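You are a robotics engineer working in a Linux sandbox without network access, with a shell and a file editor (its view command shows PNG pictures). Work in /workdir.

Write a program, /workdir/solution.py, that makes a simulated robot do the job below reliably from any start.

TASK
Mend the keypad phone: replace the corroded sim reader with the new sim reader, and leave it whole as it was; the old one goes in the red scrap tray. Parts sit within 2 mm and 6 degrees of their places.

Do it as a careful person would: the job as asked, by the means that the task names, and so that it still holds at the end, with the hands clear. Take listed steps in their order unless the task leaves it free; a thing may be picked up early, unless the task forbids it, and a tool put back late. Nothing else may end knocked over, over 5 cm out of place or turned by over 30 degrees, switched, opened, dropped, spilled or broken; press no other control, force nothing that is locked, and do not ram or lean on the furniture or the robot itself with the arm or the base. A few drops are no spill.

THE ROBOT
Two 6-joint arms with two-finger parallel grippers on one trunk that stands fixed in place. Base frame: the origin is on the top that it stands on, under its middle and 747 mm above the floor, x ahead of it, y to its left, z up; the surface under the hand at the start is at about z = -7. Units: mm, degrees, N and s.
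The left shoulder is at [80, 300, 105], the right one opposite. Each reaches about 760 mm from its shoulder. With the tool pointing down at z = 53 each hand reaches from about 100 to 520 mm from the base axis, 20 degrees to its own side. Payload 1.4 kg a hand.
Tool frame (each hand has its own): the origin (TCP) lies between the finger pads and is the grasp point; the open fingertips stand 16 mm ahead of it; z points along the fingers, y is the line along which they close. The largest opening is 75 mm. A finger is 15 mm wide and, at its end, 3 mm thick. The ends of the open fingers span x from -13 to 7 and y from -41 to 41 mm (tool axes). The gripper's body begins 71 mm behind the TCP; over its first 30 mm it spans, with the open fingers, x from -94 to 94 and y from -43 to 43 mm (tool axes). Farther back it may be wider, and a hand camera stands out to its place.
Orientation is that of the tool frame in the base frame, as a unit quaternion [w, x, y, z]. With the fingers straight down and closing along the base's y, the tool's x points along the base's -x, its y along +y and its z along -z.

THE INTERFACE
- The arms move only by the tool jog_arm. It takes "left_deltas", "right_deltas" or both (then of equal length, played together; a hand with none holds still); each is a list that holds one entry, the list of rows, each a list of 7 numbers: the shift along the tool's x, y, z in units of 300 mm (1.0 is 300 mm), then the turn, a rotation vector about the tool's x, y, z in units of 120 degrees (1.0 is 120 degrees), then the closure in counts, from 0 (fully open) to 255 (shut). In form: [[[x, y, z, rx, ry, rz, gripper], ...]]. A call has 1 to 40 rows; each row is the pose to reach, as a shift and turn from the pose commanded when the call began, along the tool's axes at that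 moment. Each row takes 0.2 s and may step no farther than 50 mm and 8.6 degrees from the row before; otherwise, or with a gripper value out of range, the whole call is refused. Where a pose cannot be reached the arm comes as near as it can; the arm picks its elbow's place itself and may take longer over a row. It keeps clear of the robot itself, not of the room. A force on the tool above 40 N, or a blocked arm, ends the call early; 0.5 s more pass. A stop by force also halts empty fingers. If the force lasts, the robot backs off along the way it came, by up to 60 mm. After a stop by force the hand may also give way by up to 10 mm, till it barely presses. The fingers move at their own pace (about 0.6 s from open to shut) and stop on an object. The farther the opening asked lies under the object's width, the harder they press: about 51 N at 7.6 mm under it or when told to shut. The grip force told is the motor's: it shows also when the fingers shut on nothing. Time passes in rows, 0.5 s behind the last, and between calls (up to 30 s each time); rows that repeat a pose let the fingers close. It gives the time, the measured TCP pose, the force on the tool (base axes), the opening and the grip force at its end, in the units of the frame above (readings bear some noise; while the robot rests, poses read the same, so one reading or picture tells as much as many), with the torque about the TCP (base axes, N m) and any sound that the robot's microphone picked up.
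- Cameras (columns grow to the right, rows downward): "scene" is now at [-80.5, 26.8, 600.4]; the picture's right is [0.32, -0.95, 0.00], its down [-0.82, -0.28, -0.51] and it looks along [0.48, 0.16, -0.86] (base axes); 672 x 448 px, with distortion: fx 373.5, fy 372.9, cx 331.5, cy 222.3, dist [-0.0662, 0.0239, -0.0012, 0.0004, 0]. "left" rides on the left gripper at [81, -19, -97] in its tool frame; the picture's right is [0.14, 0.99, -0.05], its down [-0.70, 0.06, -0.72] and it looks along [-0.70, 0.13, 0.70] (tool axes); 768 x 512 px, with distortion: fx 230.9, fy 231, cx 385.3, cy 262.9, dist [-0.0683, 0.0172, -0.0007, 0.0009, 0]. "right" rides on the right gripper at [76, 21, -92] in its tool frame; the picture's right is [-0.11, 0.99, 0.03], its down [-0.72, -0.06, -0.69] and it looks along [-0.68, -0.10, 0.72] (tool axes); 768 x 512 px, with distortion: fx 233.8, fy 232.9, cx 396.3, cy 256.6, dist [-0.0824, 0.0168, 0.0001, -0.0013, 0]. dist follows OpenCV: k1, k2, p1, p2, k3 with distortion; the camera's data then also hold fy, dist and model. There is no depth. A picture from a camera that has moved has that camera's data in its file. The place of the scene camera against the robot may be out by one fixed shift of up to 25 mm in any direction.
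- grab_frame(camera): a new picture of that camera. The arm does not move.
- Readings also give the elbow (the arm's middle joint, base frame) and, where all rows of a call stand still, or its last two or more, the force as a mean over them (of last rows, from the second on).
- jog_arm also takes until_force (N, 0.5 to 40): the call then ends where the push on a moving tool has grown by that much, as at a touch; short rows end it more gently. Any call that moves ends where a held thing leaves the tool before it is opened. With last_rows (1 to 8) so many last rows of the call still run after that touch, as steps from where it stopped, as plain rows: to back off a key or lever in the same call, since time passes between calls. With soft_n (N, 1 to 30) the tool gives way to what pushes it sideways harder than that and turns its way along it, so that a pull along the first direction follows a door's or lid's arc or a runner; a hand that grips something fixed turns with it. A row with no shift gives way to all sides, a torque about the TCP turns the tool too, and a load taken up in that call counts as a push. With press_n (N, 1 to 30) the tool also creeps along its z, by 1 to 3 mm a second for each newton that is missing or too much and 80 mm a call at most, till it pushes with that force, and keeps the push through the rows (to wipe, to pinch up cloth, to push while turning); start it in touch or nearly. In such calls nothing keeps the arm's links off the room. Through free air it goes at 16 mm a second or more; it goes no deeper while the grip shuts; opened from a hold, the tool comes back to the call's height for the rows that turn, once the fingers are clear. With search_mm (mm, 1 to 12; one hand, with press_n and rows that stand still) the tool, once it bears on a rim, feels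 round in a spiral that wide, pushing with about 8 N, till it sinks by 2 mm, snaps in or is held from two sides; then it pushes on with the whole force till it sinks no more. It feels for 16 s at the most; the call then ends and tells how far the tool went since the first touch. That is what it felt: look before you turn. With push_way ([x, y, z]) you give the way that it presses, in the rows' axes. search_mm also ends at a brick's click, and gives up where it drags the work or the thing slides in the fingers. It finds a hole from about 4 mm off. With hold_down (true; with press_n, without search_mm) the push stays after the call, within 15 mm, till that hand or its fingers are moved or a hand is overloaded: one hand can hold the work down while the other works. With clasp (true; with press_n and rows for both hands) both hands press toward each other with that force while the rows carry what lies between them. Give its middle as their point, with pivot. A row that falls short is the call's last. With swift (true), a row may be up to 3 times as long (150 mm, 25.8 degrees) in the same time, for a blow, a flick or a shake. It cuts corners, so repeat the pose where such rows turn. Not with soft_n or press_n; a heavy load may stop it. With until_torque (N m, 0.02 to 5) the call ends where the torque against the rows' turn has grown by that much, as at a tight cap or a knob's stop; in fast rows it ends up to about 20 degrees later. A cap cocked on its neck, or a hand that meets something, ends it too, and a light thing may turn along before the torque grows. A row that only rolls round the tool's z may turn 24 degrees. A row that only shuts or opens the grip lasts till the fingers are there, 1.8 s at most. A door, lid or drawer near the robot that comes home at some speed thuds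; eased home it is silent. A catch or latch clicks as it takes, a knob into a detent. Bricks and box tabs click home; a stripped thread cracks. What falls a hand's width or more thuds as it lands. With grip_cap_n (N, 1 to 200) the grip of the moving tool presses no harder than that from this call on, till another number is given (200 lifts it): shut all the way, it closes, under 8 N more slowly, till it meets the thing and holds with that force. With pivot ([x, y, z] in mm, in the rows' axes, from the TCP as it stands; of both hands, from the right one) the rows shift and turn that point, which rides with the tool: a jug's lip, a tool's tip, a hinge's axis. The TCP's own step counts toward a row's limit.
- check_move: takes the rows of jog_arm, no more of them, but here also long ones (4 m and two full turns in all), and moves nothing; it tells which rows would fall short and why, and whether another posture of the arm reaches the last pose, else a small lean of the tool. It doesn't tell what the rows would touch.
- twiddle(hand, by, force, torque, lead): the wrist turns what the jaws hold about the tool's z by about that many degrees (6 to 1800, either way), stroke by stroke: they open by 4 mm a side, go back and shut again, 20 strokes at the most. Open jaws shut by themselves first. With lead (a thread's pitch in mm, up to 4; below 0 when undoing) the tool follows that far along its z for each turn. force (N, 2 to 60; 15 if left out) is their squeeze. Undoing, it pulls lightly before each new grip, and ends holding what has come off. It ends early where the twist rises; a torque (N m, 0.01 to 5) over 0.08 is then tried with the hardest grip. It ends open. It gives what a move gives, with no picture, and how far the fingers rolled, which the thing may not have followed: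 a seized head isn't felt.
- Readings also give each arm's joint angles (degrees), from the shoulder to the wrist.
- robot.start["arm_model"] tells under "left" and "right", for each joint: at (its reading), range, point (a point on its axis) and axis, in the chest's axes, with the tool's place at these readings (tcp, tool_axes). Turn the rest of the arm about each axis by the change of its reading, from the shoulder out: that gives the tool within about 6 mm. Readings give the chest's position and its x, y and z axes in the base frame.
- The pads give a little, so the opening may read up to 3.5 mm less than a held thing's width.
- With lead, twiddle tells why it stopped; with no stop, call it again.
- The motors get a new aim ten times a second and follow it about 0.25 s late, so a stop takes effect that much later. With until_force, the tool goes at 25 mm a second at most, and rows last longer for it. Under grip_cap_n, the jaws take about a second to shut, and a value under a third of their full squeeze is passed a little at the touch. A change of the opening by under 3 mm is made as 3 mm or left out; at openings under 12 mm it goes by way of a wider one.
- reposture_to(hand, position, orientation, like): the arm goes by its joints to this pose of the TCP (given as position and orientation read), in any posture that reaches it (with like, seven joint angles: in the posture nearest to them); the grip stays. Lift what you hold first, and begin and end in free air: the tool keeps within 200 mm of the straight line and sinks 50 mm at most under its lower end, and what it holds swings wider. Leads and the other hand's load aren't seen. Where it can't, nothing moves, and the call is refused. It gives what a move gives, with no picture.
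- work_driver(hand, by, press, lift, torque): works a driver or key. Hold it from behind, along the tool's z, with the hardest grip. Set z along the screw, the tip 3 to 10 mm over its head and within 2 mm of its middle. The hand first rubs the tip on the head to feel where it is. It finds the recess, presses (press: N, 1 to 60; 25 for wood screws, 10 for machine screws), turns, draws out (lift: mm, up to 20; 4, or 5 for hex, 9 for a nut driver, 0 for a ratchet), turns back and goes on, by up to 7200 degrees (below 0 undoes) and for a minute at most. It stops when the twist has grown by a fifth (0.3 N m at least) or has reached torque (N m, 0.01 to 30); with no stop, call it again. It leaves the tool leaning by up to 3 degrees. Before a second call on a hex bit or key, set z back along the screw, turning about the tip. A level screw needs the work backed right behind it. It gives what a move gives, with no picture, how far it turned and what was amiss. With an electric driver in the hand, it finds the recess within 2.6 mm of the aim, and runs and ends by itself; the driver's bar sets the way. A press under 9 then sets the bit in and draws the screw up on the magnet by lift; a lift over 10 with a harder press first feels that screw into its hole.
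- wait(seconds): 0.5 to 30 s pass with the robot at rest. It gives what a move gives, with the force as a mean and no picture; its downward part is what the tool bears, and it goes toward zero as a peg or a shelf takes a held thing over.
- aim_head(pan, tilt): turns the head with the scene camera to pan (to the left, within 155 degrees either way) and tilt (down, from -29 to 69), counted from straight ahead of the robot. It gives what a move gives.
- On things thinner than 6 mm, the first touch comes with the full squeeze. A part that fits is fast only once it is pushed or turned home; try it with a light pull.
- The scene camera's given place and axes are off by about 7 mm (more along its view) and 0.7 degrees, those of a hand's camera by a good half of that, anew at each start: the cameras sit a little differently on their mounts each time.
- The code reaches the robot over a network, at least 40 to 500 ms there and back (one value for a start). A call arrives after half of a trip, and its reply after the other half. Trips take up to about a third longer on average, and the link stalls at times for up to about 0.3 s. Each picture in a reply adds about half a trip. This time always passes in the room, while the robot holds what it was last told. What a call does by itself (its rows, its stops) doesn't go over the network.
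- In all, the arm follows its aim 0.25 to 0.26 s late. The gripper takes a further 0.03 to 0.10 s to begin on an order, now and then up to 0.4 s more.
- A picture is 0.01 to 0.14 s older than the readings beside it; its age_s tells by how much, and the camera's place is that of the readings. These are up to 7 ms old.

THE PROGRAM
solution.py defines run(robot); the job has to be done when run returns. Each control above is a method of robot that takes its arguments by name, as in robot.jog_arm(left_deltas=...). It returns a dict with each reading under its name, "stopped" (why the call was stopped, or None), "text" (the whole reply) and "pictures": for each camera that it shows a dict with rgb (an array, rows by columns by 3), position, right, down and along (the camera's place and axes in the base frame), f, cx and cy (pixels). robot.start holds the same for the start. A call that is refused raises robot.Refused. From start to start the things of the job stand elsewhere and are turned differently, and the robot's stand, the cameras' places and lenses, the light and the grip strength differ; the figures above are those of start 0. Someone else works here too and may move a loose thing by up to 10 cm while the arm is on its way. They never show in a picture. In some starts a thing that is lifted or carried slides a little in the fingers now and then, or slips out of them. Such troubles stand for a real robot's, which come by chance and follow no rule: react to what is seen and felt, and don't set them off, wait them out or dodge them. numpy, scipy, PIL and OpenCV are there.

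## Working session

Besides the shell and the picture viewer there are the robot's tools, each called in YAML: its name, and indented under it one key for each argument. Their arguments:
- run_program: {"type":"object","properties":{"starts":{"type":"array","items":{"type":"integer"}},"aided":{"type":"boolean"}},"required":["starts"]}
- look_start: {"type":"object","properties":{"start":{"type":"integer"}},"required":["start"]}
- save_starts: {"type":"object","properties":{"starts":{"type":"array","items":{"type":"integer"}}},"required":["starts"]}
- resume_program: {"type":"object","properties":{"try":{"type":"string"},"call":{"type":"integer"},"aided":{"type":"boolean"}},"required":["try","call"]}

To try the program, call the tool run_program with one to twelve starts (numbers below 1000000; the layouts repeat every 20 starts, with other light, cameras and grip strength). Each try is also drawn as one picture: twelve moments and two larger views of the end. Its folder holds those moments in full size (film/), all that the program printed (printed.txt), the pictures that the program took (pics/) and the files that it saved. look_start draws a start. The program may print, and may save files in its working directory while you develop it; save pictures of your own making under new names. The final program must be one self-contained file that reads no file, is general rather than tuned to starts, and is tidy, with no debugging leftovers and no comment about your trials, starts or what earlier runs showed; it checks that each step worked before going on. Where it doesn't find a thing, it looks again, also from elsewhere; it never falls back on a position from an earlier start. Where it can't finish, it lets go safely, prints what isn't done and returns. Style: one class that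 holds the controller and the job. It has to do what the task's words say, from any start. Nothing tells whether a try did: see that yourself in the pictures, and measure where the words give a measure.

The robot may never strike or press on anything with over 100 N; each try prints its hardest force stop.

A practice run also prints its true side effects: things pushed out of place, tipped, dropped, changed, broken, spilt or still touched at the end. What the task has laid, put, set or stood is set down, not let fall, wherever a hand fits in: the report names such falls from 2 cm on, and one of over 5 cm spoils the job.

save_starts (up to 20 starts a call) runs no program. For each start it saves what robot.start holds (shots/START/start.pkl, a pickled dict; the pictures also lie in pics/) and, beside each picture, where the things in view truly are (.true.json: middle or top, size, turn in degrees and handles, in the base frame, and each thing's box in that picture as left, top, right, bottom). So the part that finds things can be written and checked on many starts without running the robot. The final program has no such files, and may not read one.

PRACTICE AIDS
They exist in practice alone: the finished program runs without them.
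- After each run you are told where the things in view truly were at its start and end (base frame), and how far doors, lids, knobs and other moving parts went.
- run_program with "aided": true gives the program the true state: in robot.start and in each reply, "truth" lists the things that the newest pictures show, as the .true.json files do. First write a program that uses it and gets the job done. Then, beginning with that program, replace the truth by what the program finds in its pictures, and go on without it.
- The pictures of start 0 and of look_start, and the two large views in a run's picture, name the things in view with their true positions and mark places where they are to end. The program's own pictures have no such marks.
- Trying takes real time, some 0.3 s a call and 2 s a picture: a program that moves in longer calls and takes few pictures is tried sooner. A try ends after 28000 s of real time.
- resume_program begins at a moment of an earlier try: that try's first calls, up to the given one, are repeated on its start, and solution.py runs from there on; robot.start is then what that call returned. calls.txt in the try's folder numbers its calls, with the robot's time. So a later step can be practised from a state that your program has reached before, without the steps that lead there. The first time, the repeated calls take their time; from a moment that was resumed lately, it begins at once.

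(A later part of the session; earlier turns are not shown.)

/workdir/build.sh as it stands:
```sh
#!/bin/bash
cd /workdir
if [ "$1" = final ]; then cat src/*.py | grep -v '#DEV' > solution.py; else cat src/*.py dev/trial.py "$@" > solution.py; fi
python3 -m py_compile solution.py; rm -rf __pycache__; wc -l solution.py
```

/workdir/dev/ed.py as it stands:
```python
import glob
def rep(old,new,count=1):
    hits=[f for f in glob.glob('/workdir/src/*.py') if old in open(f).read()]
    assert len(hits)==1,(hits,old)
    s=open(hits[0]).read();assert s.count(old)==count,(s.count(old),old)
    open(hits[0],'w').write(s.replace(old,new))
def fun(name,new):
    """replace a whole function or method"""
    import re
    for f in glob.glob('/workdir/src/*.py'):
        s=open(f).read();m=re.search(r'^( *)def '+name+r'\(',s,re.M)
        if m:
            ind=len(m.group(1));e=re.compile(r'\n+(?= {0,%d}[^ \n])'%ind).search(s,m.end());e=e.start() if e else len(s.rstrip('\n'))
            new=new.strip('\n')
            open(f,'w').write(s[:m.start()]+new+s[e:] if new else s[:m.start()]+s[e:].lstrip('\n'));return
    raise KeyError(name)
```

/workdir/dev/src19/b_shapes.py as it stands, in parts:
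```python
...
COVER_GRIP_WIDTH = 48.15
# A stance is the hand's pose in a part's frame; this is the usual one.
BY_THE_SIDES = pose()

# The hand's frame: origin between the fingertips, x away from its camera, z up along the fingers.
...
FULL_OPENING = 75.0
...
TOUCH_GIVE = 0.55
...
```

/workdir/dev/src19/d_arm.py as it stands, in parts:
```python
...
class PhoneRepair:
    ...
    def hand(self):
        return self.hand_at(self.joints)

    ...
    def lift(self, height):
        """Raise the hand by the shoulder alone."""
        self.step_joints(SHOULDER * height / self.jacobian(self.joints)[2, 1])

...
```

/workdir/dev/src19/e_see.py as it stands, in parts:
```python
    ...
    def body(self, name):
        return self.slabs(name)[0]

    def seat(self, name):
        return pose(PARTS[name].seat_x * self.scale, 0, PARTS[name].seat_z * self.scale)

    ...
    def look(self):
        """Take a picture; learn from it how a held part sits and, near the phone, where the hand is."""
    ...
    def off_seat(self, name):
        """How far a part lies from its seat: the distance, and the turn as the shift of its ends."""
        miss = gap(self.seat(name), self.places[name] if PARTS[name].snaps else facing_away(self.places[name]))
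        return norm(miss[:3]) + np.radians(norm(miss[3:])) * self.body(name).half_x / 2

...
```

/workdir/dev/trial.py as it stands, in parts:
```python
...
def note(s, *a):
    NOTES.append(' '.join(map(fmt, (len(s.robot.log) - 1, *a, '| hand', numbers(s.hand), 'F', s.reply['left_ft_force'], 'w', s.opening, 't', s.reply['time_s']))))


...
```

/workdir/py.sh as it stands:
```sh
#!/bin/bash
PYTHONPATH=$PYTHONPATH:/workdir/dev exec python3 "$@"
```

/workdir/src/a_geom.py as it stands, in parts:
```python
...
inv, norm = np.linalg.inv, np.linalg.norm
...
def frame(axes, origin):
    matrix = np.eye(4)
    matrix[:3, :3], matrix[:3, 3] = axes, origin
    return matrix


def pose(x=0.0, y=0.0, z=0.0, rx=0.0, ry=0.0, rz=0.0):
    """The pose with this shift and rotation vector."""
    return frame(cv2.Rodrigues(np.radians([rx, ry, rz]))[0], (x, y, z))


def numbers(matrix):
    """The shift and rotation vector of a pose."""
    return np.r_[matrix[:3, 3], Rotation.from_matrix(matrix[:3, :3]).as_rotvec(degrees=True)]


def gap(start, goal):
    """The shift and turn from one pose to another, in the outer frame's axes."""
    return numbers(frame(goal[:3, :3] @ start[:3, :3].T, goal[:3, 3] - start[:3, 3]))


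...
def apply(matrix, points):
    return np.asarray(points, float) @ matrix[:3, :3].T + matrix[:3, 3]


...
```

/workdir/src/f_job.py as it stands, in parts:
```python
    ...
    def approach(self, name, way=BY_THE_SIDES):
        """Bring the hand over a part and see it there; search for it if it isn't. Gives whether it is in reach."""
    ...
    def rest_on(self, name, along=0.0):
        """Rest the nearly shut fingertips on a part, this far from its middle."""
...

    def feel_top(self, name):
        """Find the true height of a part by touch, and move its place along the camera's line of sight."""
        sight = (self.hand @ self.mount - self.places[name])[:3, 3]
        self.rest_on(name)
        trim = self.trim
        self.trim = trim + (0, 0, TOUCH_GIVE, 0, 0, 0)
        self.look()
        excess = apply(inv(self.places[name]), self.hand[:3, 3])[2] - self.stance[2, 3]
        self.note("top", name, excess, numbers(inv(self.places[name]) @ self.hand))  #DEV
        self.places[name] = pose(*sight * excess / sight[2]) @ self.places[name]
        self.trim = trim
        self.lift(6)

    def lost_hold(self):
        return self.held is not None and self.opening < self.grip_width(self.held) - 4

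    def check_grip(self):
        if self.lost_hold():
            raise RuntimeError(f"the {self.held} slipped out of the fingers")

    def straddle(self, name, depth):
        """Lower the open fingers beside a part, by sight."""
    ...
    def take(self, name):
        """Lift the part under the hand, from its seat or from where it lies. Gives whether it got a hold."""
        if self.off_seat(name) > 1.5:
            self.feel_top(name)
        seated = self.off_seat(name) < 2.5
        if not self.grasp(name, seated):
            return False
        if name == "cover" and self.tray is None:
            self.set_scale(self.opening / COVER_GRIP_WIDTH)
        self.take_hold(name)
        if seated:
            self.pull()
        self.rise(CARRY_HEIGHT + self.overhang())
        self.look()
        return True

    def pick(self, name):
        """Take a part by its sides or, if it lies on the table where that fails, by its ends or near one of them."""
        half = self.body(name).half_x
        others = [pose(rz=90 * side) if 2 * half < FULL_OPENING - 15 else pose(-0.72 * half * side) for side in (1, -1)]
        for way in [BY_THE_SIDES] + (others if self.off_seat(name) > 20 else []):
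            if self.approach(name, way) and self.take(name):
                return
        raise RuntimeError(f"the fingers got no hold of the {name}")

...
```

View /workdir/v/a.png

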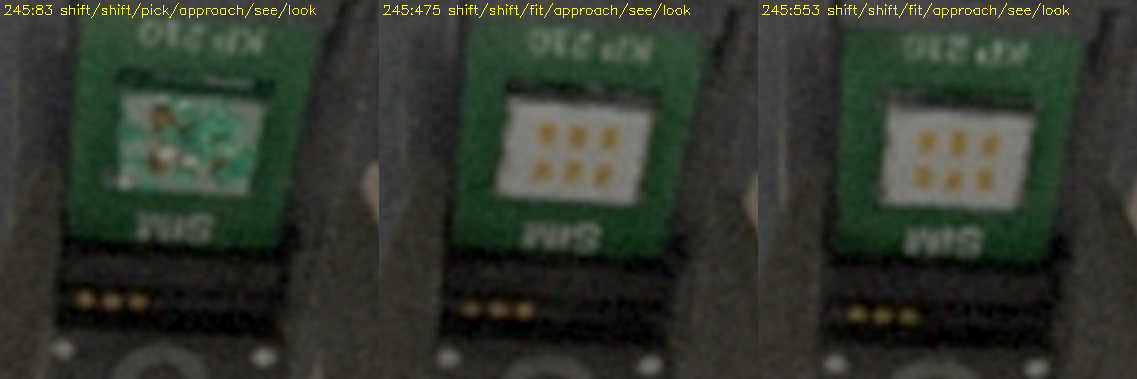

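```bash
cd /workdir && cat > /tmp/e6.py <<'E'
import sys; sys.path.insert(0,'/workdir/dev')
from ed import *
fun('feel_top','''    def feel_top(self, name):
        """A part's place, moved along the camera's line of sight to the height at which its top is felt."""
        place = self.places[name]
        sight = (self.hand @ self.mount - place)[:3, 3]
        self.rest_on(name)
        trim = self.trim
        self.trim = trim + (0, 0, TOUCH_GIVE, 0, 0, 0)
        self.look()
        excess = apply(inv(place), self.hand[:3, 3])[2] - self.stance[2, 3]
        self.note("top", name, excess, numbers(inv(place) @ self.hand))  #DEV
        self.trim = trim
        self.lift(6)
        return pose(*sight * excess / sight[2]) @ place

    def gauge_fingers(self, name):
        """Touch a part that sits in its seat, to learn just how far the fingertips are from the camera."""
        excess = np.clip(gap(self.seat(name), self.feel_top(name))[2], -2, 2)
        self.note("gauge", excess)  #DEV
        self.mount = pose(*self.mount[:3, 3] * excess / self.mount[2, 3]) @ self.mount
        self.look()
''')
rep('''        if self.off_seat(name) > 1.5:
            self.feel_top(name)
        seated''','''        if self.off_seat(name) > 1.5:
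            felt = self.feel_top(name)
            if gap(self.places[name], felt)[2] > 6:
                return False
            self.places[name] = felt
        elif name == "old reader":
            self.gauge_fingers(name)
        seated''')
rep('''            else:
                self.feel_top(name)
''','''            else:
                self.places[name] = self.feel_top(name)
''')
fun('pick','''    def pick(self, name):
        """Take a part by its sides or, if it lies where that fails, by its ends or near one of them."""
        ways = [BY_THE_SIDES]
        if self.off_seat(name) > 20:
            ways += BY_THE_ENDS if 2 * self.body(name).half_x < FULL_OPENING - 15 else NEAR_AN_END
        if not any(self.approach(name, way) and self.take(name) for way in ways):
            raise RuntimeError(f"the fingers got no hold of the {name}")
''')
rep('''# A stance is the hand's pose in a part's frame; this is the usual one.
BY_THE_SIDES = pose()
''','''
# Ways to take a part, as the hand's pose in its frame. With the hand's lean, a way makes a stance.
BY_THE_SIDES = pose()
BY_THE_ENDS = [pose(rz=turn) @ pose(-back) for back in (3, 9) for turn in (90, -90)]
NEAR_AN_END = [pose(-40), pose(40)]
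''')
E
./py.sh /tmp/e6.py && ./build.sh && cat runs/01[1-9]_*/notes.txt | awk '$2=="top"{v=($4=="reader"?$5:$4); print v}' | sort -n | tail -22 | tr '\n' ' '; echo; cat runs/01[1239]_*/notes.txt | awk '$2=="top"{v=($4=="reader"?$5:$4); print v}' | sort -n | sed -n '1,5p;$p' | tr '\n' ' '
```

```text
1442 solution.py
2.28 2.29 2.30 2.37 2.55 2.58 2.60 2.62 2.72 3.29 3.47 3.78 4.00 4.03 4.19 4.27 4.42 5.62 6.59 6.63 7.88 13.87 
-1.73 -0.77 -0.75 -0.74 -0.73 2.60 
```

run_program:
  starts: [245,239,316,400,401,403,409,413,417,419,428,434]

```text
start 245: the program ran to its end; ended at 503 s after 289 calls; force stops 0; side effects: none; picture: runs/021_start245/film.png
truly, at the start (base frame, mm): new sim reader middle [265.0, 133.0, 10.0], turned -45.0 degrees; teal back cover middle [319.0, -7.0, 25.0], turned -79.0 degrees; scrap top [364.0, -193.0, -3.0], turned -84.0 degrees; red scrap tray middle [364.0, -193.0, 6.0], turned -84.0 degrees; spares rest middle [235.0, 163.0, 1.0], turned -45.0 degrees; leaflet middle [512.0, 89.0, 116.0], turned -68.0 degrees
truly, at the end (base frame, mm): teal back cover middle [319.0, -7.0, 25.0], turned -78.0 degrees; corroded sim reader middle [360.0, -180.0, -1.0], turned -60.0 degrees; scrap top [363.0, -193.0, -3.0], turned -84.0 degrees; leaflet middle [512.0, 89.0, 116.0], turned -68.0 degrees; red scrap tray middle [363.0, -193.0, 6.0], turned -84.0 degrees; spares rest middle [235.0, 163.0, 1.0], turned -45.0 degrees
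The phone is mended.

start 239: the program ran to its end; ended at 405 s after 293 calls; force stops 0; side effects: none; picture: runs/021_start239/film.png
truly, at the start (base frame, mm): new sim reader middle [338.0, 165.0, 9.0], turned -81.0 degrees; teal back cover middle [266.0, 55.0, 24.0], turned -86.0 degrees; scrap top [293.0, -132.0, -5.0], turned -90.0 degrees; spares rest middle [331.0, 209.0, -1.0], turned -81.0 degrees; red scrap tray middle [293.0, -132.0, 4.0], turned -90.0 degrees; leaflet middle [557.0, 86.0, 135.0], turned -90.0 degrees
truly, at the end (base frame, mm): teal back cover middle [266.0, 55.0, 24.0], turned -86.0 degrees; corroded sim reader middle [294.0, -122.0, -3.0], turned -61.0 degrees; scrap top [293.0, -132.0, -5.0], turned -90.0 degrees; spares rest middle [331.0, 209.0, -1.0], turned -81.0 degrees; red scrap tray middle [293.0, -132.0, 4.0], turned -90.0 degrees; leaflet middle [557.0, 86.0, 135.0], turned -90.0 degrees
The phone is mended.

start 316: the program ran to its end; ended at 444 s after 271 calls; force stops 0; side effects: none; picture: runs/021_start316/film.png
truly, at the start (base frame, mm): teal back cover middle [304.0, 191.0, 30.0], turned -89.0 degrees; scrap top [319.0, -5.0, 2.0], turned -92.0 degrees; spares rest middle [211.0, 413.0, 6.0], turned -107.0 degrees; leaflet middle [556.0, 89.0, 140.0], turned -94.0 degrees; red scrap tray middle [319.0, -5.0, 11.0], turned -92.0 degrees; power bank lid middle [317.0, -714.0, 17.0], turned -89.0 degrees; lid rest middle [317.0, -714.0, 6.0], turned -89.0 degrees
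truly, at the end (base frame, mm): teal back cover middle [304.0, 191.0, 30.0], turned -89.0 degrees; corroded sim reader middle [314.0, 11.0, 4.0], turned -90.0 degrees; scrap top [319.0, -5.0, 2.0], turned -92.0 degrees; red scrap tray middle [319.0, -5.0, 11.0], turned -92.0 degrees; leaflet middle [556.0, 89.0, 140.0], turned -94.0 degrees; spares rest middle [211.0, 413.0, 6.0], turned -107.0 degrees; power bank lid middle [317.0, -714.0, 17.0], turned -89.0 degrees; lid rest middle [317.0, -714.0, 6.0], turned -89.0 degrees; purple cell middle [183.0, -742.0, 34.0], turned -72.0 degrees; purple cell middle [133.0, -742.0, 34.0], turned -91.0 degrees; purple cell middle [183.0, -787.0, 34.0], turned -103.0 degrees; cell stand middle [158.0, -811.0, 7.0], turned -90.0 degrees
The phone is mended.

start 400: the program ran to its end; ended at 417 s after 283 calls; force stops 0; side effects: none; picture: runs/021_start400/film.png
truly, at the start (base frame, mm): new sim reader middle [251.0, 226.0, 10.0], turned -65.0 degrees; teal back cover middle [303.0, 101.0, 26.0], turned -83.0 degrees; scrap top [335.0, -83.0, -3.0], turned -83.0 degrees; spares rest middle [231.0, 267.0, 0.0], turned -65.0 degrees; red scrap tray middle [335.0, -83.0, 5.0], turned -83.0 degrees; leaflet middle [589.0, 5.0, 136.0], turned -82.0 degrees
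truly, at the end (base frame, mm): teal back cover middle [303.0, 101.0, 26.0], turned -83.0 degrees; corroded sim reader middle [328.0, -72.0, -1.0], turned -60.0 degrees; scrap top [335.0, -83.0, -3.0], turned -83.0 degrees; red scrap tray middle [335.0, -83.0, 5.0], turned -83.0 degrees; spares rest middle [231.0, 267.0, 0.0], turned -65.0 degrees; leaflet middle [589.0, 5.0, 136.0], turned -82.0 degrees; power bank lid middle [418.0, -797.0, 10.0], turned -83.0 degrees; lid rest middle [418.0, -797.0, 0.0], turned -83.0 degrees; purple cell middle [288.0, -837.0, 29.0], turned -82.0 degrees
The phone is mended.

start 401: the program ran to its end; ended at 448 s after 305 calls; force stops 0; side effects: none; picture: runs/021_start401/film.png
truly, at the start (base frame, mm): new sim reader middle [253.0, 248.0, 11.0], turned -115.0 degrees; teal back cover middle [296.0, 79.0, 25.0], turned -101.0 degrees; scrap top [270.0, -122.0, -3.0], turned -100.0 degrees; spares rest middle [273.0, 292.0, 1.0], turned -115.0 degrees; red scrap tray middle [270.0, -122.0, 5.0], turned -100.0 degrees; leaflet middle [527.0, 70.0, 123.0], turned -99.0 degrees
truly, at the end (base frame, mm): teal back cover middle [296.0, 79.0, 25.0], turned -101.0 degrees; corroded sim reader middle [265.0, -112.0, -1.0], turned -61.0 degrees; scrap top [270.0, -122.0, -3.0], turned -100.0 degrees; leaflet middle [527.0, 70.0, 123.0], turned -99.0 degrees; red scrap tray middle [270.0, -122.0, 5.0], turned -100.0 degrees; spares rest middle [273.0, 292.0, 1.0], turned -115.0 degrees; lid rest middle [123.0, -810.0, 0.0], turned -101.0 degrees
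The phone is mended.

start 403: the program ran to its end; ended at 472 s after 314 calls; force stops 0; side effects: none; picture: runs/021_start403/film.png
truly, at the start (base frame, mm): new sim reader middle [320.0, 186.0, 12.0], turned -81.0 degrees; teal back cover middle [242.0, 7.0, 26.0], turned -97.0 degrees; scrap top [230.0, -178.0, -2.0], turned -99.0 degrees; spares rest middle [313.0, 229.0, 2.0], turned -81.0 degrees; leaflet middle [505.0, -76.0, 134.0], turned -96.0 degrees; red scrap tray middle [230.0, -178.0, 7.0], turned -99.0 degrees
truly, at the end (base frame, mm): teal back cover middle [242.0, 7.0, 26.0], turned -97.0 degrees; corroded sim reader middle [228.0, -165.0, 0.0], turned -91.0 degrees; scrap top [230.0, -178.0, -2.0], turned -99.0 degrees; red scrap tray middle [230.0, -178.0, 7.0], turned -99.0 degrees; spares rest middle [313.0, 229.0, 2.0], turned -81.0 degrees; leaflet middle [505.0, -76.0, 134.0], turned -96.0 degrees
The phone is mended.

start 409: the program ran to its end; ended at 595 s after 320 calls; force stops 0; side effects: none; picture: runs/021_start409/film.png
truly, at the start (base frame, mm): new sim reader middle [169.0, 89.0, 14.0], turned -62.0 degrees; teal back cover middle [305.0, -40.0, 29.0], turned -77.0 degrees; scrap top [359.0, -227.0, 1.0], turned -72.0 degrees; red scrap tray middle [359.0, -227.0, 9.0], turned -72.0 degrees; leaflet middle [563.0, 68.0, 129.0], turned -79.0 degrees; spares rest middle [147.0, 130.0, 5.0], turned -62.0 degrees
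truly, at the end (base frame, mm): teal back cover middle [305.0, -40.0, 29.0], turned -77.0 degrees; corroded sim reader middle [355.0, -216.0, 3.0], turned -61.0 degrees; scrap top [359.0, -227.0, 1.0], turned -72.0 degrees; red scrap tray middle [359.0, -227.0, 9.0], turned -72.0 degrees; spares rest middle [147.0, 130.0, 5.0], turned -62.0 degrees; leaflet middle [563.0, 68.0, 129.0], turned -79.0 degrees
Trying the cover again: the top of the cover is not where it seemed.
The phone is mended.

start 413: the program ran to its end; ended at 481 s after 317 calls; force stops 0; side effects: none; picture: runs/021_start413/film.png
truly, at the start (base frame, mm): new sim reader middle [241.0, 395.0, 14.0], turned -48.0 degrees; teal back cover middle [175.0, 186.0, 31.0], turned -76.0 degrees; scrap top [226.0, 3.0, 0.0], turned -77.0 degrees; spares rest middle [211.0, 428.0, 4.0], turned -48.0 degrees; leaflet middle [439.0, 115.0, 122.0], turned -68.0 degrees; red scrap tray middle [226.0, 3.0, 8.0], turned -77.0 degrees; power bank lid middle [393.0, -692.0, 13.0], turned -76.0 degrees; lid rest middle [393.0, -692.0, 3.0], turned -76.0 degrees
truly, at the end (base frame, mm): teal back cover middle [175.0, 186.0, 31.0], turned -76.0 degrees; corroded sim reader middle [223.0, 20.0, 2.0], turned -89.0 degrees; scrap top [226.0, 3.0, 0.0], turned -77.0 degrees; red scrap tray middle [226.0, 3.0, 8.0], turned -77.0 degrees; leaflet middle [439.0, 115.0, 122.0], turned -68.0 degrees; spares rest middle [211.0, 428.0, 4.0], turned -48.0 degrees; power bank lid middle [393.0, -692.0, 13.0], turned -76.0 degrees; lid rest middle [393.0, -692.0, 3.0], turned -76.0 degrees; purple cell middle [268.0, -745.0, 33.0], turned -68.0 degrees; purple cell middle [218.0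, -758.0, 33.0], turned -80.0 degrees; purple cell middle [279.0, -791.0, 33.0], turned -57.0 degrees; purple cell middle [229.0, -803.0, 33.0], turned -72.0 degrees; cell stand middle [260.0, -821.0, 5.0], turned -76.0 degrees; purple cell middle [290.0, -837.0, 33.0], turned -60.0 degrees
The phone is mended.

start 417: the program ran to its end; ended at 404 s after 277 calls; force stops 0; side effects: none; picture: runs/021_start417/film.png
truly, at the start (base frame, mm): new sim reader middle [284.0, 261.0, 11.0], turned -85.0 degrees; teal back cover middle [211.0, 100.0, 26.0], turned -97.0 degrees; scrap top [204.0, -85.0, -2.0], turned -107.0 degrees; spares rest middle [280.0, 304.0, 2.0], turned -85.0 degrees; leaflet middle [468.0, 140.0, 134.0], turned -95.0 degrees; red scrap tray middle [204.0, -85.0, 6.0], turned -107.0 degrees
truly, at the end (base frame, mm): teal back cover middle [211.0, 100.0, 26.0], turned -97.0 degrees; corroded sim reader middle [200.0, -72.0, -1.0], turned -90.0 degrees; scrap top [204.0, -85.0, -2.0], turned -107.0 degrees; red scrap tray middle [204.0, -85.0, 6.0], turned -107.0 degrees; spares rest middle [280.0, 304.0, 2.0], turned -85.0 degrees; leaflet middle [468.0, 140.0, 134.0], turned -95.0 degrees; lid rest middle [105.0, -799.0, 2.0], turned -97.0 degrees
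The phone is mended.

start 419: the program ran to its end; ended at 450 s after 282 calls; force stops 0; side effects: none; picture: runs/021_start419/film.png
truly, at the start (base frame, mm): new sim reader middle [338.0, 165.0, 9.0], turned -81.0 degrees; teal back cover middle [266.0, 55.0, 24.0], turned -86.0 degrees; scrap top [293.0, -132.0, -5.0], turned -90.0 degrees; spares rest middle [331.0, 209.0, -1.0], turned -81.0 degrees; red scrap tray middle [293.0, -132.0, 4.0], turned -90.0 degrees; leaflet middle [557.0, 86.0, 135.0], turned -90.0 degrees
truly, at the end (base frame, mm): teal back cover middle [266.0, 55.0, 24.0], turned -86.0 degrees; corroded sim reader middle [291.0, -118.0, -3.0], turned -60.0 degrees; scrap top [293.0, -132.0, -5.0], turned -90.0 degrees; spares rest middle [331.0, 209.0, -1.0], turned -81.0 degrees; red scrap tray middle [293.0, -132.0, 4.0], turned -90.0 degrees; leaflet middle [557.0, 86.0, 135.0], turned -90.0 degrees
The phone is mended.

start 428: the program ran to its end; ended at 2034 s after 1135 calls; force stops 0; side effects: none; picture: runs/021_start428/film.png
truly, at the start (base frame, mm): new sim reader middle [236.0, 86.0, 17.0], turned -55.0 degrees; teal back cover middle [302.0, -21.0, 32.0], turned -81.0 degrees; scrap top [278.0, -128.0, 3.0], turned -179.0 degrees; red scrap tray middle [278.0, -128.0, 11.0], turned -179.0 degrees; leaflet middle [508.0, 50.0, 125.0], turned -92.0 degrees; spares rest middle [209.0, 126.0, 7.0], turned -55.0 degrees
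truly, at the end (base frame, mm): white battery middle [288.0, -23.0, 34.0], turned -81.0 degrees; teal back cover middle [279.0, -75.0, 23.0], turned 90.0 degrees; corroded sim reader middle [274.0, -121.0, 5.0], turned -61.0 degrees; scrap top [278.0, -131.0, 3.0], turned -180.0 degrees; spares rest middle [209.0, 126.0, 7.0], turned -55.0 degrees; red scrap tray middle [278.0, -131.0, 11.0], turned -180.0 degrees; leaflet middle [508.0, 50.0, 125.0], turned -92.0 degrees
Trying the cover again: stopped in row 18 (left hand): the held thing left the tool; the commanded pose is now the measured one.
Trying the cover again: the cover was not found.
Trying the cover again: the cover was not found.
Trying the cover again: the cover was not found.
Trying the cover again: the cover was not found.
Trying the cover again: the cover was not found.
Stopped: the cover was not found. Not done: put the cover back.

start 434: the program ran to its end; ended at 333 s after 234 calls; force stops 0; side effects: none; picture: runs/021_start434/film.png
truly, at the start (base frame, mm): new sim reader middle [253.0, 172.0, 9.0], turned -81.0 degrees; teal back cover middle [340.0, -12.0, 24.0], turned -99.0 degrees; scrap top [319.0, -193.0, -5.0], turned -92.0 degrees; red scrap tray middle [319.0, -193.0, 4.0], turned -92.0 degrees; spares rest middle [246.0, 216.0, -1.0], turned -81.0 degrees; leaflet middle [576.0, 11.0, 120.0], turned -113.0 degrees
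truly, at the end (base frame, mm): new sim reader middle [326.0, -10.0, 21.0], turned -99.0 degrees; white battery middle [334.0, 104.0, -7.0], turned -98.0 degrees; teal back cover middle [166.0, 65.0, -3.0], turned -99.0 degrees; corroded sim reader middle [318.0, -181.0, -3.0], turned -61.0 degrees; scrap top [319.0, -193.0, -5.0], turned -92.0 degrees; spares rest middle [246.0, 216.0, -1.0], turned -81.0 degrees; leaflet middle [576.0, 11.0, 120.0], turned -113.0 degrees; red scrap tray middle [319.0, -193.0, 4.0], turned -92.0 degrees
Trying the battery again: the phone is out of reach.
Trying the battery again: the phone is out of reach.
Trying the battery again: the phone is out of reach.
Trying the battery again: the phone is out of reach.
Trying the battery again: the phone is out of reach.
Trying the battery again: the phone is out of reach.
Stopped: the phone is out of reach. Not done: put the battery back, put the cover back.
```

```bash
cd /workdir && ls && wc -l src/* && cat build.sh && cat n.sh
```

```text
build.sh
dev
n.sh
pics
py.sh
runs
shots
solution.py
src
start0
v
   84 src/a_geom.py
  133 src/b_shapes.py
  246 src/c_vision.py
  294 src/d_arm.py
  259 src/e_see.py
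  383 src/f_job.py
 1399 total
#!/bin/bash
cd /workdir
if [ "$1" = final ]; then cat src/*.py | grep -v '#DEV' > solution.py; else cat src/*.py dev/trial.py "$@" > solution.py; fi
python3 -m py_compile solution.py; rm -rf __pycache__; wc -l solution.py
#!/bin/bash
# n.sh run from to [pattern] ; H=1 keeps the hand pose
awk -v a=$2 -v b=$3 '$1>=a && $1<=b' /workdir/runs/$1/notes.txt | grep -vE "None ..stops so far" | grep -E "${4:-.}" | if [ -n "$H" ]; then sed 's/ t [0-9.]*$//'; else sed -E 's/ \| hand .* w ([0-9.]+) t .*/ w\1/'; fi | cut -c1-230
```

```bash
cd /workdir && cat src/a_geom.py src/d_arm.py
```

```text
"""Replace the corroded sim reader of a keypad phone.

One arm takes off the cover and the battery, lays the old reader in the scrap tray, and fits the new
reader, the battery and the cover. Outlines of the parts are fitted to the hand camera's pictures to
steer the fingers and to check each step. Units: mm, degrees, N. Poses are 4 x 4 matrices.
"""
import re
from collections import namedtuple
from contextlib import suppress
from itertools import product
from types import SimpleNamespace

import cv2
import numpy as np
from scipy.ndimage import gaussian_filter1d
from scipy.optimize import least_squares
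from scipy.spatial.transform import Rotation

inv, norm = np.linalg.inv, np.linalg.norm


# ---------------------------------------------------------------- geometry

def frame(axes, origin):
    matrix = np.eye(4)
    matrix[:3, :3], matrix[:3, 3] = axes, origin
    return matrix


def pose(x=0.0, y=0.0, z=0.0, rx=0.0, ry=0.0, rz=0.0):
    """The pose with this shift and rotation vector."""
    return frame(cv2.Rodrigues(np.radians([rx, ry, rz]))[0], (x, y, z))


def numbers(matrix):
    """The shift and rotation vector of a pose."""
    return np.r_[matrix[:3, 3], Rotation.from_matrix(matrix[:3, :3]).as_rotvec(degrees=True)]


def gap(start, goal):
    """The shift and turn from one pose to another, in the outer frame's axes."""
    return numbers(frame(goal[:3, :3] @ start[:3, :3].T, goal[:3, 3] - start[:3, 3]))


def moved(matrix, step):
    """A pose shifted and turned about its own origin, in the outer frame's axes."""
    return frame(pose(*step)[:3, :3] @ matrix[:3, :3], matrix[:3, 3] + step[:3])


def raised(matrix, height):
    return pose(z=height) @ matrix


def apply(matrix, points):
    return np.asarray(points, float) @ matrix[:3, :3].T + matrix[:3, 3]


def heading(matrix):
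    return np.degrees(np.arctan2(matrix[1, 0], matrix[0, 0]))


def facing_away(matrix):
    """A pose, turned end for end if its x points backward."""
    return matrix @ pose(rz=180 * (matrix[0, 0] < -0.5))


def levelled(matrix):
    return pose(*matrix[:3, 3], rz=heading(matrix))


def tilt(matrix):
    return np.degrees(np.arccos(np.clip(matrix[2, 2], -1, 1)))


def unit(vectors):
    return vectors / (norm(vectors, axis=-1, keepdims=True) + 1e-12)


def span(reach, step):
    """Steps from -reach to reach, zero among them."""
    count = int(np.ceil(reach / step))
    return np.arange(-count, count + 1) * float(step)


# ---------------------------------------------------------------- the job

class PhoneRepair:
    """The left arm's controller, what is known of the bench, and the steps of the repair.

    Places are kept in the phone's frame. A step that goes wrong raises RuntimeError.
    """

    def __init__(self, robot):
        self.robot = robot
        self.reply = robot.start
        self.base = np.eye(4)
        self.scene_base = np.eye(4)
        self.offsets = np.zeros(6)
        self.trim = np.zeros(6)
        self.scale = 1.0
        self.places = {}
        self.shapes = {name: name for name in SHAPES}
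        self.last_seen = {}
        self.tray = None
        self.held = None
        self.stance = BY_THE_SIDES
        self.grip = np.eye(4)
        self.in_hand = np.eye(4)
        self.latched = False
        self.closure = 0.0
        self.friction = JOINT_FRICTION
        self.boost = np.zeros((3, 6))
        self.play = np.zeros(6)
        self.readings = self.read_joints()
        self.aim = self.readings.copy()
        self.in_step = True
        self.mount = inv(self.read_hand("left")) @ make_view(robot.start["pictures"]["left"]).camera

    # ------------------------------------------------------------ kinematics

    def read_hand(self, side):
        w, x, y, z = self.reply[side + "_orientation"]
        return frame(Rotation.from_quat([x, y, z, w]).as_matrix(), self.reply[side + "_position"]) @ TOOL_TO_HAND

    def read_joints(self):
        """The joint readings, sharpened by the finer reading of the tool's position."""
        joints = np.array(self.reply["left_joint angles"])[JOINTS]
        hand, jacobian = self.forward(joints)
        miss = self.read_hand("left")[:3, 3] - hand[:3, 3]
        return joints + jacobian[:3].T @ np.linalg.solve(jacobian[:3] @ jacobian[:3].T + 3 * np.eye(3), miss)

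    def forward(self, joints):
        """The hand's pose in the base frame at these angles, and its change for a degree of each joint."""
        model = self.robot.start["arm_model"]["left"]
        chain = frame(np.array(self.robot.start["chest axes"]).T, self.robot.start["chest position"])
        axes, points = [], []
        for index, angle in zip(JOINTS, joints):
            axis, point = unit(np.array(model["axis"][index])), np.array(model["point"][index])
            axes.append(chain[:3, :3] @ axis)
            points.append(apply(chain, point))
            turn = cv2.Rodrigues(axis * np.radians(angle - model["at"][index]))[0]
            chain = chain @ frame(turn, point - turn @ point)
        left, _, right = np.linalg.svd(np.array(model["tool_axes"]).T)
        hand = chain @ frame(left @ right, model["tcp"]) @ TOOL_TO_HAND
        return hand, np.c_[np.radians(np.cross(axes, hand[:3, 3] - points)), axes].T

    def hand_at(self, joints):
        """Where the hand truly is at these angles, as far as the pictures have told."""
        return moved(self.base @ self.forward(joints + self.offsets)[0], self.trim)

    def jacobian(self, joints):
        return np.kron(np.eye(2), self.base[:3, :3]) @ self.forward(joints + self.offsets)[1]

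    def joints_for(self, goal, joints=None):
        """Joint angles, clear of their ends, that put the hand at a pose; None if there are none."""
        ends = np.array(self.robot.start["arm_model"]["left"]["range"])[JOINTS] + (3.5, -3.5)
        ends[2, 0] += 15
        joints = self.joints if joints is None else joints
        weights = np.array([1, 1, 1, 3, 3, 3])
        for _ in range(40):
            miss, jacobian = gap(self.hand_at(joints), goal) * weights, self.jacobian(joints) * weights[:, None]
            step = np.linalg.solve(jacobian.T @ jacobian + 0.01 * np.eye(6), jacobian.T @ miss)
            last, joints = joints, np.clip(joints + step / max(1, np.abs(step).max() / 15), *ends.T)
            if np.abs(joints - last).max() < 0.002:
                break
        return joints if norm(miss) < 0.1 else None

    @property
    def joints(self):
        return self.readings + self.play

    @property
    def hand(self):
        return self.hand_at(self.joints)

    @property
    def opening(self):
        return self.reply["left_gripper_width"]

    @property
    def shoulder(self):
        point = self.robot.start["arm_model"]["left"]["point"][0]
        return apply(self.base, np.add(self.robot.start["chest position"], point))

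    # ------------------------------------------------------------ motion

    @staticmethod
    def deltas(start, poses, closure):
        """Rows for the robot that lead from one hand pose through others."""
        steps = (numbers(TOOL_TO_HAND @ inv(start) @ goal @ inv(TOOL_TO_HAND)) for goal in poses)
        return [[[*(step / np.repeat([300, 120], 3)).tolist(), float(closure)] for step in steps]]

    def jog(self, side, start, path, closure, **options):
        """Send a path of hand poses in the base frame. Gives whether it was followed to its end."""
        rows, last = [], start
        for goal in path:
            step = gap(last, goal)
            count = int(max(norm(step[:3]) / 40, norm(step[3:]) / 8)) + 1
            rows += [moved(last, step * (k + 1) / count) for k in range(count)]
            last = goal
        for first in range(0, len(rows), 40):
            batch = rows[first:first + 40]
            self.reply = self.robot.jog_arm(**{side + "_deltas": self.deltas(start, batch, closure)}, **options)
            for sound in re.findall(r"\b(snap|pop)\b", self.reply["text"]):
                self.latched = sound == "snap"
            if self.reply["stopped"] or "out of reach" in self.reply["text"]:
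                return False
            start = batch[-1]
        return True

    def drive(self, aims, **options):
        """Command the left arm through these joint angles. Gives whether the command got to their end."""
        path = [self.forward(aim)[0] for aim in aims]
        done = self.jog("left", self.forward(self.aim)[0], path, self.closure, **options)
        before, self.readings = self.readings, self.read_joints()
        self.play = np.clip(self.play + before - self.readings, -JOINT_BACKLASH, JOINT_BACKLASH)
        self.aim = aims[-1] if done else self.readings
        self.in_step = self.in_step and done
        return done

    def slack(self, joints):
        """How far each joint trails its command. The shoulder's friction grows with the arm's reach."""
        return self.friction + SHOULDER * norm((self.hand_at(joints)[:3, 3] - self.shoulder)[:2]) / 500

    def feel_slack(self):
        """Rock the joints in free air to learn how far they trail the command, and where that lies."""
        middle, slack, lags = self.aim, self.slack(self.joints), []
        swing = np.array([1, 1, -1, -1, 1, 1]) * (slack + 1.2)
        for sign in (1, -1, 1, -1):
            if not self.drive([middle + sign * swing * share for share in (0.3, 0.55, 0.75, 0.9, 1, 1, 1)]):
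                return
            lags.append(self.aim - self.readings)
        self.friction = self.friction + np.abs(lags[0] - lags[1] + lags[2] - lags[3]) / 4 - slack
        self.aim = self.aim - np.mean(lags, axis=0)
        self.in_step = True
        self.note("slack", self.friction, np.mean(lags, axis=0))  #DEV

    def lead(self, joints, way):
        """The command that brings the joints to these angles, each turning its way or left at ease."""
        return joints + way * (self.slack(joints) + JOINT_BACKLASH) - self.play * (1 - np.abs(way))

    def load(self, force):
        """The lead of the command that makes a blocked hand push upward with this force. The shoulder
        drives; the other joints only hold against it."""
        lead = np.degrees(np.degrees(self.jacobian(self.joints)[2]) * force / 1000 / JOINT_STIFFNESS)
        return np.sign(lead) * np.maximum(np.abs(lead) + self.slack(self.joints) * (1.4 * SHOULDER - 0.4), 0)

    def step_joints(self, change):
        """Turn some of the joints by small angles, and learn from how far they get. The shoulder and
        the elbow stick, so they take a run-up from above."""
        goal = self.joints + change
        run_up = (SHOULDER + ELBOW) * (change != 0) * (np.abs(change) < 0.55) * (0.9 - change)
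        aims = [self.lead(self.joints - run_up, -np.sign(run_up))] * 3 if run_up.any() else []
        way = np.sign(change + run_up).astype(int)
        aim, boost = self.lead(goal, way), self.boost[way, range(6)]
        aims += [aim + way * boost - (change + run_up) * share for share in (0.5, 0, 0, 0)]
        if self.drive(aims + [aim - way * self.slack(goal)] * 2):
            self.boost[way, range(6)] = np.clip(boost + 0.6 * way * (goal - self.joints), -0.6, 0.6)

    def settle(self, goal, tolerance, tries=6):
        """Creep to a nearby pose, each time with those joints whose scatter costs least."""
        for left in range(tries, 0, -1):
            weights = self.weights(tolerance)
            miss, jacobian = weights @ gap(self.hand, goal), weights @ self.jacobian(self.joints)
            if norm(miss) < 1.2:
                return
            options = []
            for used in list(product((0, 1), repeat=6))[1:]:
                change = np.linalg.lstsq(jacobian * used, miss, rcond=1e-6)[0] * used
                scatter = np.sum((jacobian * used * JOINT_SCATTER) ** 2)
                options.append((np.sum((jacobian @ change - miss) ** 2) + scatter / left, change))
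            self.step_joints(min(options, key=lambda option: option[0])[1])

    def arc(self):
        """The hand's move for each millimetre that the shoulder alone raises it."""
        column = self.jacobian(self.joints)[:, 1]
        return column / column[2]

    def weights(self, tolerance):
        """Weighs a miss of the hand; along the shoulder's arc it counts as a miss in height only."""
        shear = np.eye(6)
        shear[:2, 2] = -self.arc()[:2]
        return shear / np.array(tolerance)[:, None]

    def lift(self, height):
        """Raise the hand by the shoulder alone."""
        self.step_joints(SHOULDER * height / self.jacobian(self.joints)[2, 1])

    def sink(self, expected, most):
        """Lower the hand by the shoulder alone, which keeps it on a known arc, until it rests lightly
        on something. Gives whether it does."""
        start, height = self.joints, self.hand[2, 3]
        rate = -self.jacobian(start)[2, 1]
        turned, stall = 0.0, 0.3 + rate / 10
        for turn in np.arange(expected / rate + stall / 2, most / rate + 1.5 * stall, 0.55 * stall):
            ramp = np.linspace(turned, turn, int((turn - turned) * rate / 2.5) + 2)[1:]
            if not self.drive([self.lead(start + SHOULDER * angle, SHOULDER) for angle in (*ramp, turn, turn)]):
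                raise RuntimeError(self.reply["stopped"] or "the arm fell short of a pose")
            if turn - (height - self.hand[2, 3]) / rate > stall:
                return True
            turned = turn
        return False

    def glide(self, *goals):
        """Move in straight lines through poses."""
        aims, last, joints = [], self.hand, self.joints
        for goal in goals:
            step = gap(last, goal)
            count = int(max(norm(step[:3]) / 22, norm(step[3:]) / 5.5)) + 1
            for share in np.r_[np.arange(count) + 0.4, count - 0.2, count] / count:
                ahead = self.joints_for(moved(last, step * share), joints)
                if ahead is None:
                    raise RuntimeError("a pose is out of the arm's reach")
                way = np.clip((ahead - joints) / 0.03, -1, 1)
                aims.append(self.lead(ahead, way))
                joints = ahead
            last = goal
        self.boost[:, 1:3] = 0
        if not self.drive(aims + [aims[-1]] * 2 + [aims[-1] - way * self.slack(joints)]):
            raise RuntimeError(self.reply["stopped"] or "the arm fell short of a pose")

    def route(self, goal, detour):
        """Waypoints that rise, cross over, bowed away from the trunk by this detour, and come down to
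        a pose; None if the arm can't follow them."""
        start, clear = self.hand, CARRY_HEIGHT + self.overhang()
        up, over = (raised(end, max(clear - end[2, 3], 0)) for end in (start, goal))
        there = self.joints_for(over)
        if there is None:
            return None
        middle = (up[:3, 3] + over[:3, 3]) / 2 + detour * self.base[:3, 0]
        outward = (middle - self.shoulder)[:2]
        way = [up, over, goal]
        if norm(gap(up, over)) > 60:
            middle += (*unit(outward) * max(180 - norm(outward), 0), 0 if self.held else 20)
            way.insert(1, frame(self.hand_at((self.joints + there) / 2)[:3, :3], middle))
        way = [point for last, point in zip([start] + way, way) if norm(gap(last, point)) > 1e-6] or [goal]
        return way if (not detour or middle[0] < LEAFLET_LIMIT) and self.can_follow(way) else None

    def can_follow(self, way):
        """Whether the straight lines through these poses are in reach and clear of the robot itself."""
        path, joints = [], self.joints
        for last, point in zip([self.hand] + way, way):
            step = gap(last, point)
            count = min(int(norm(step[:3]) / 35) + 1, 10)
            for k in range(count):
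                joints = self.joints_for(moved(last, step * (k + 1) / count), joints)
                if joints is None:
                    return False
                path.append(self.forward(joints)[0])
        rows = self.deltas(self.forward(self.aim)[0], path, self.closure)
        return "every row is in reach" in self.robot.check_move(left_deltas=rows)["text"]

    def travel(self, goals):
        """Go, over everything on the table, to the first of these poses that the arm can reach."""
        if not self.in_step:
            self.rise(CARRY_HEIGHT + 12)
            self.glide(pose(*np.clip(-self.hand[:2, 3], -25, 25)) @ self.hand)
            self.feel_slack()
        for goal in goals:
            way = self.route(goal, 0) or self.route(goal, 80)
            if way:
                self.glide(*way)
                return True
        return False

    def rise(self, height):
        """Lift the hand to this height, by the shoulder alone if it can't go straight up."""
        lift = height - self.hand[2, 3]
        if lift > 0 and self.joints_for(raised(self.hand, lift)) is not None:
            self.glide(raised(self.hand, lift))
        elif lift > 0:
            self.lift(lift)

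    def set_opening(self, opening):
        """Open or shut the fingers while the joints are at ease."""
        self.closure = np.clip(255 * (1 - opening / FULL_OPENING), 0, 255)
        self.drive([self.readings] * 4, grip_cap_n=GRIP_FORCE)
```

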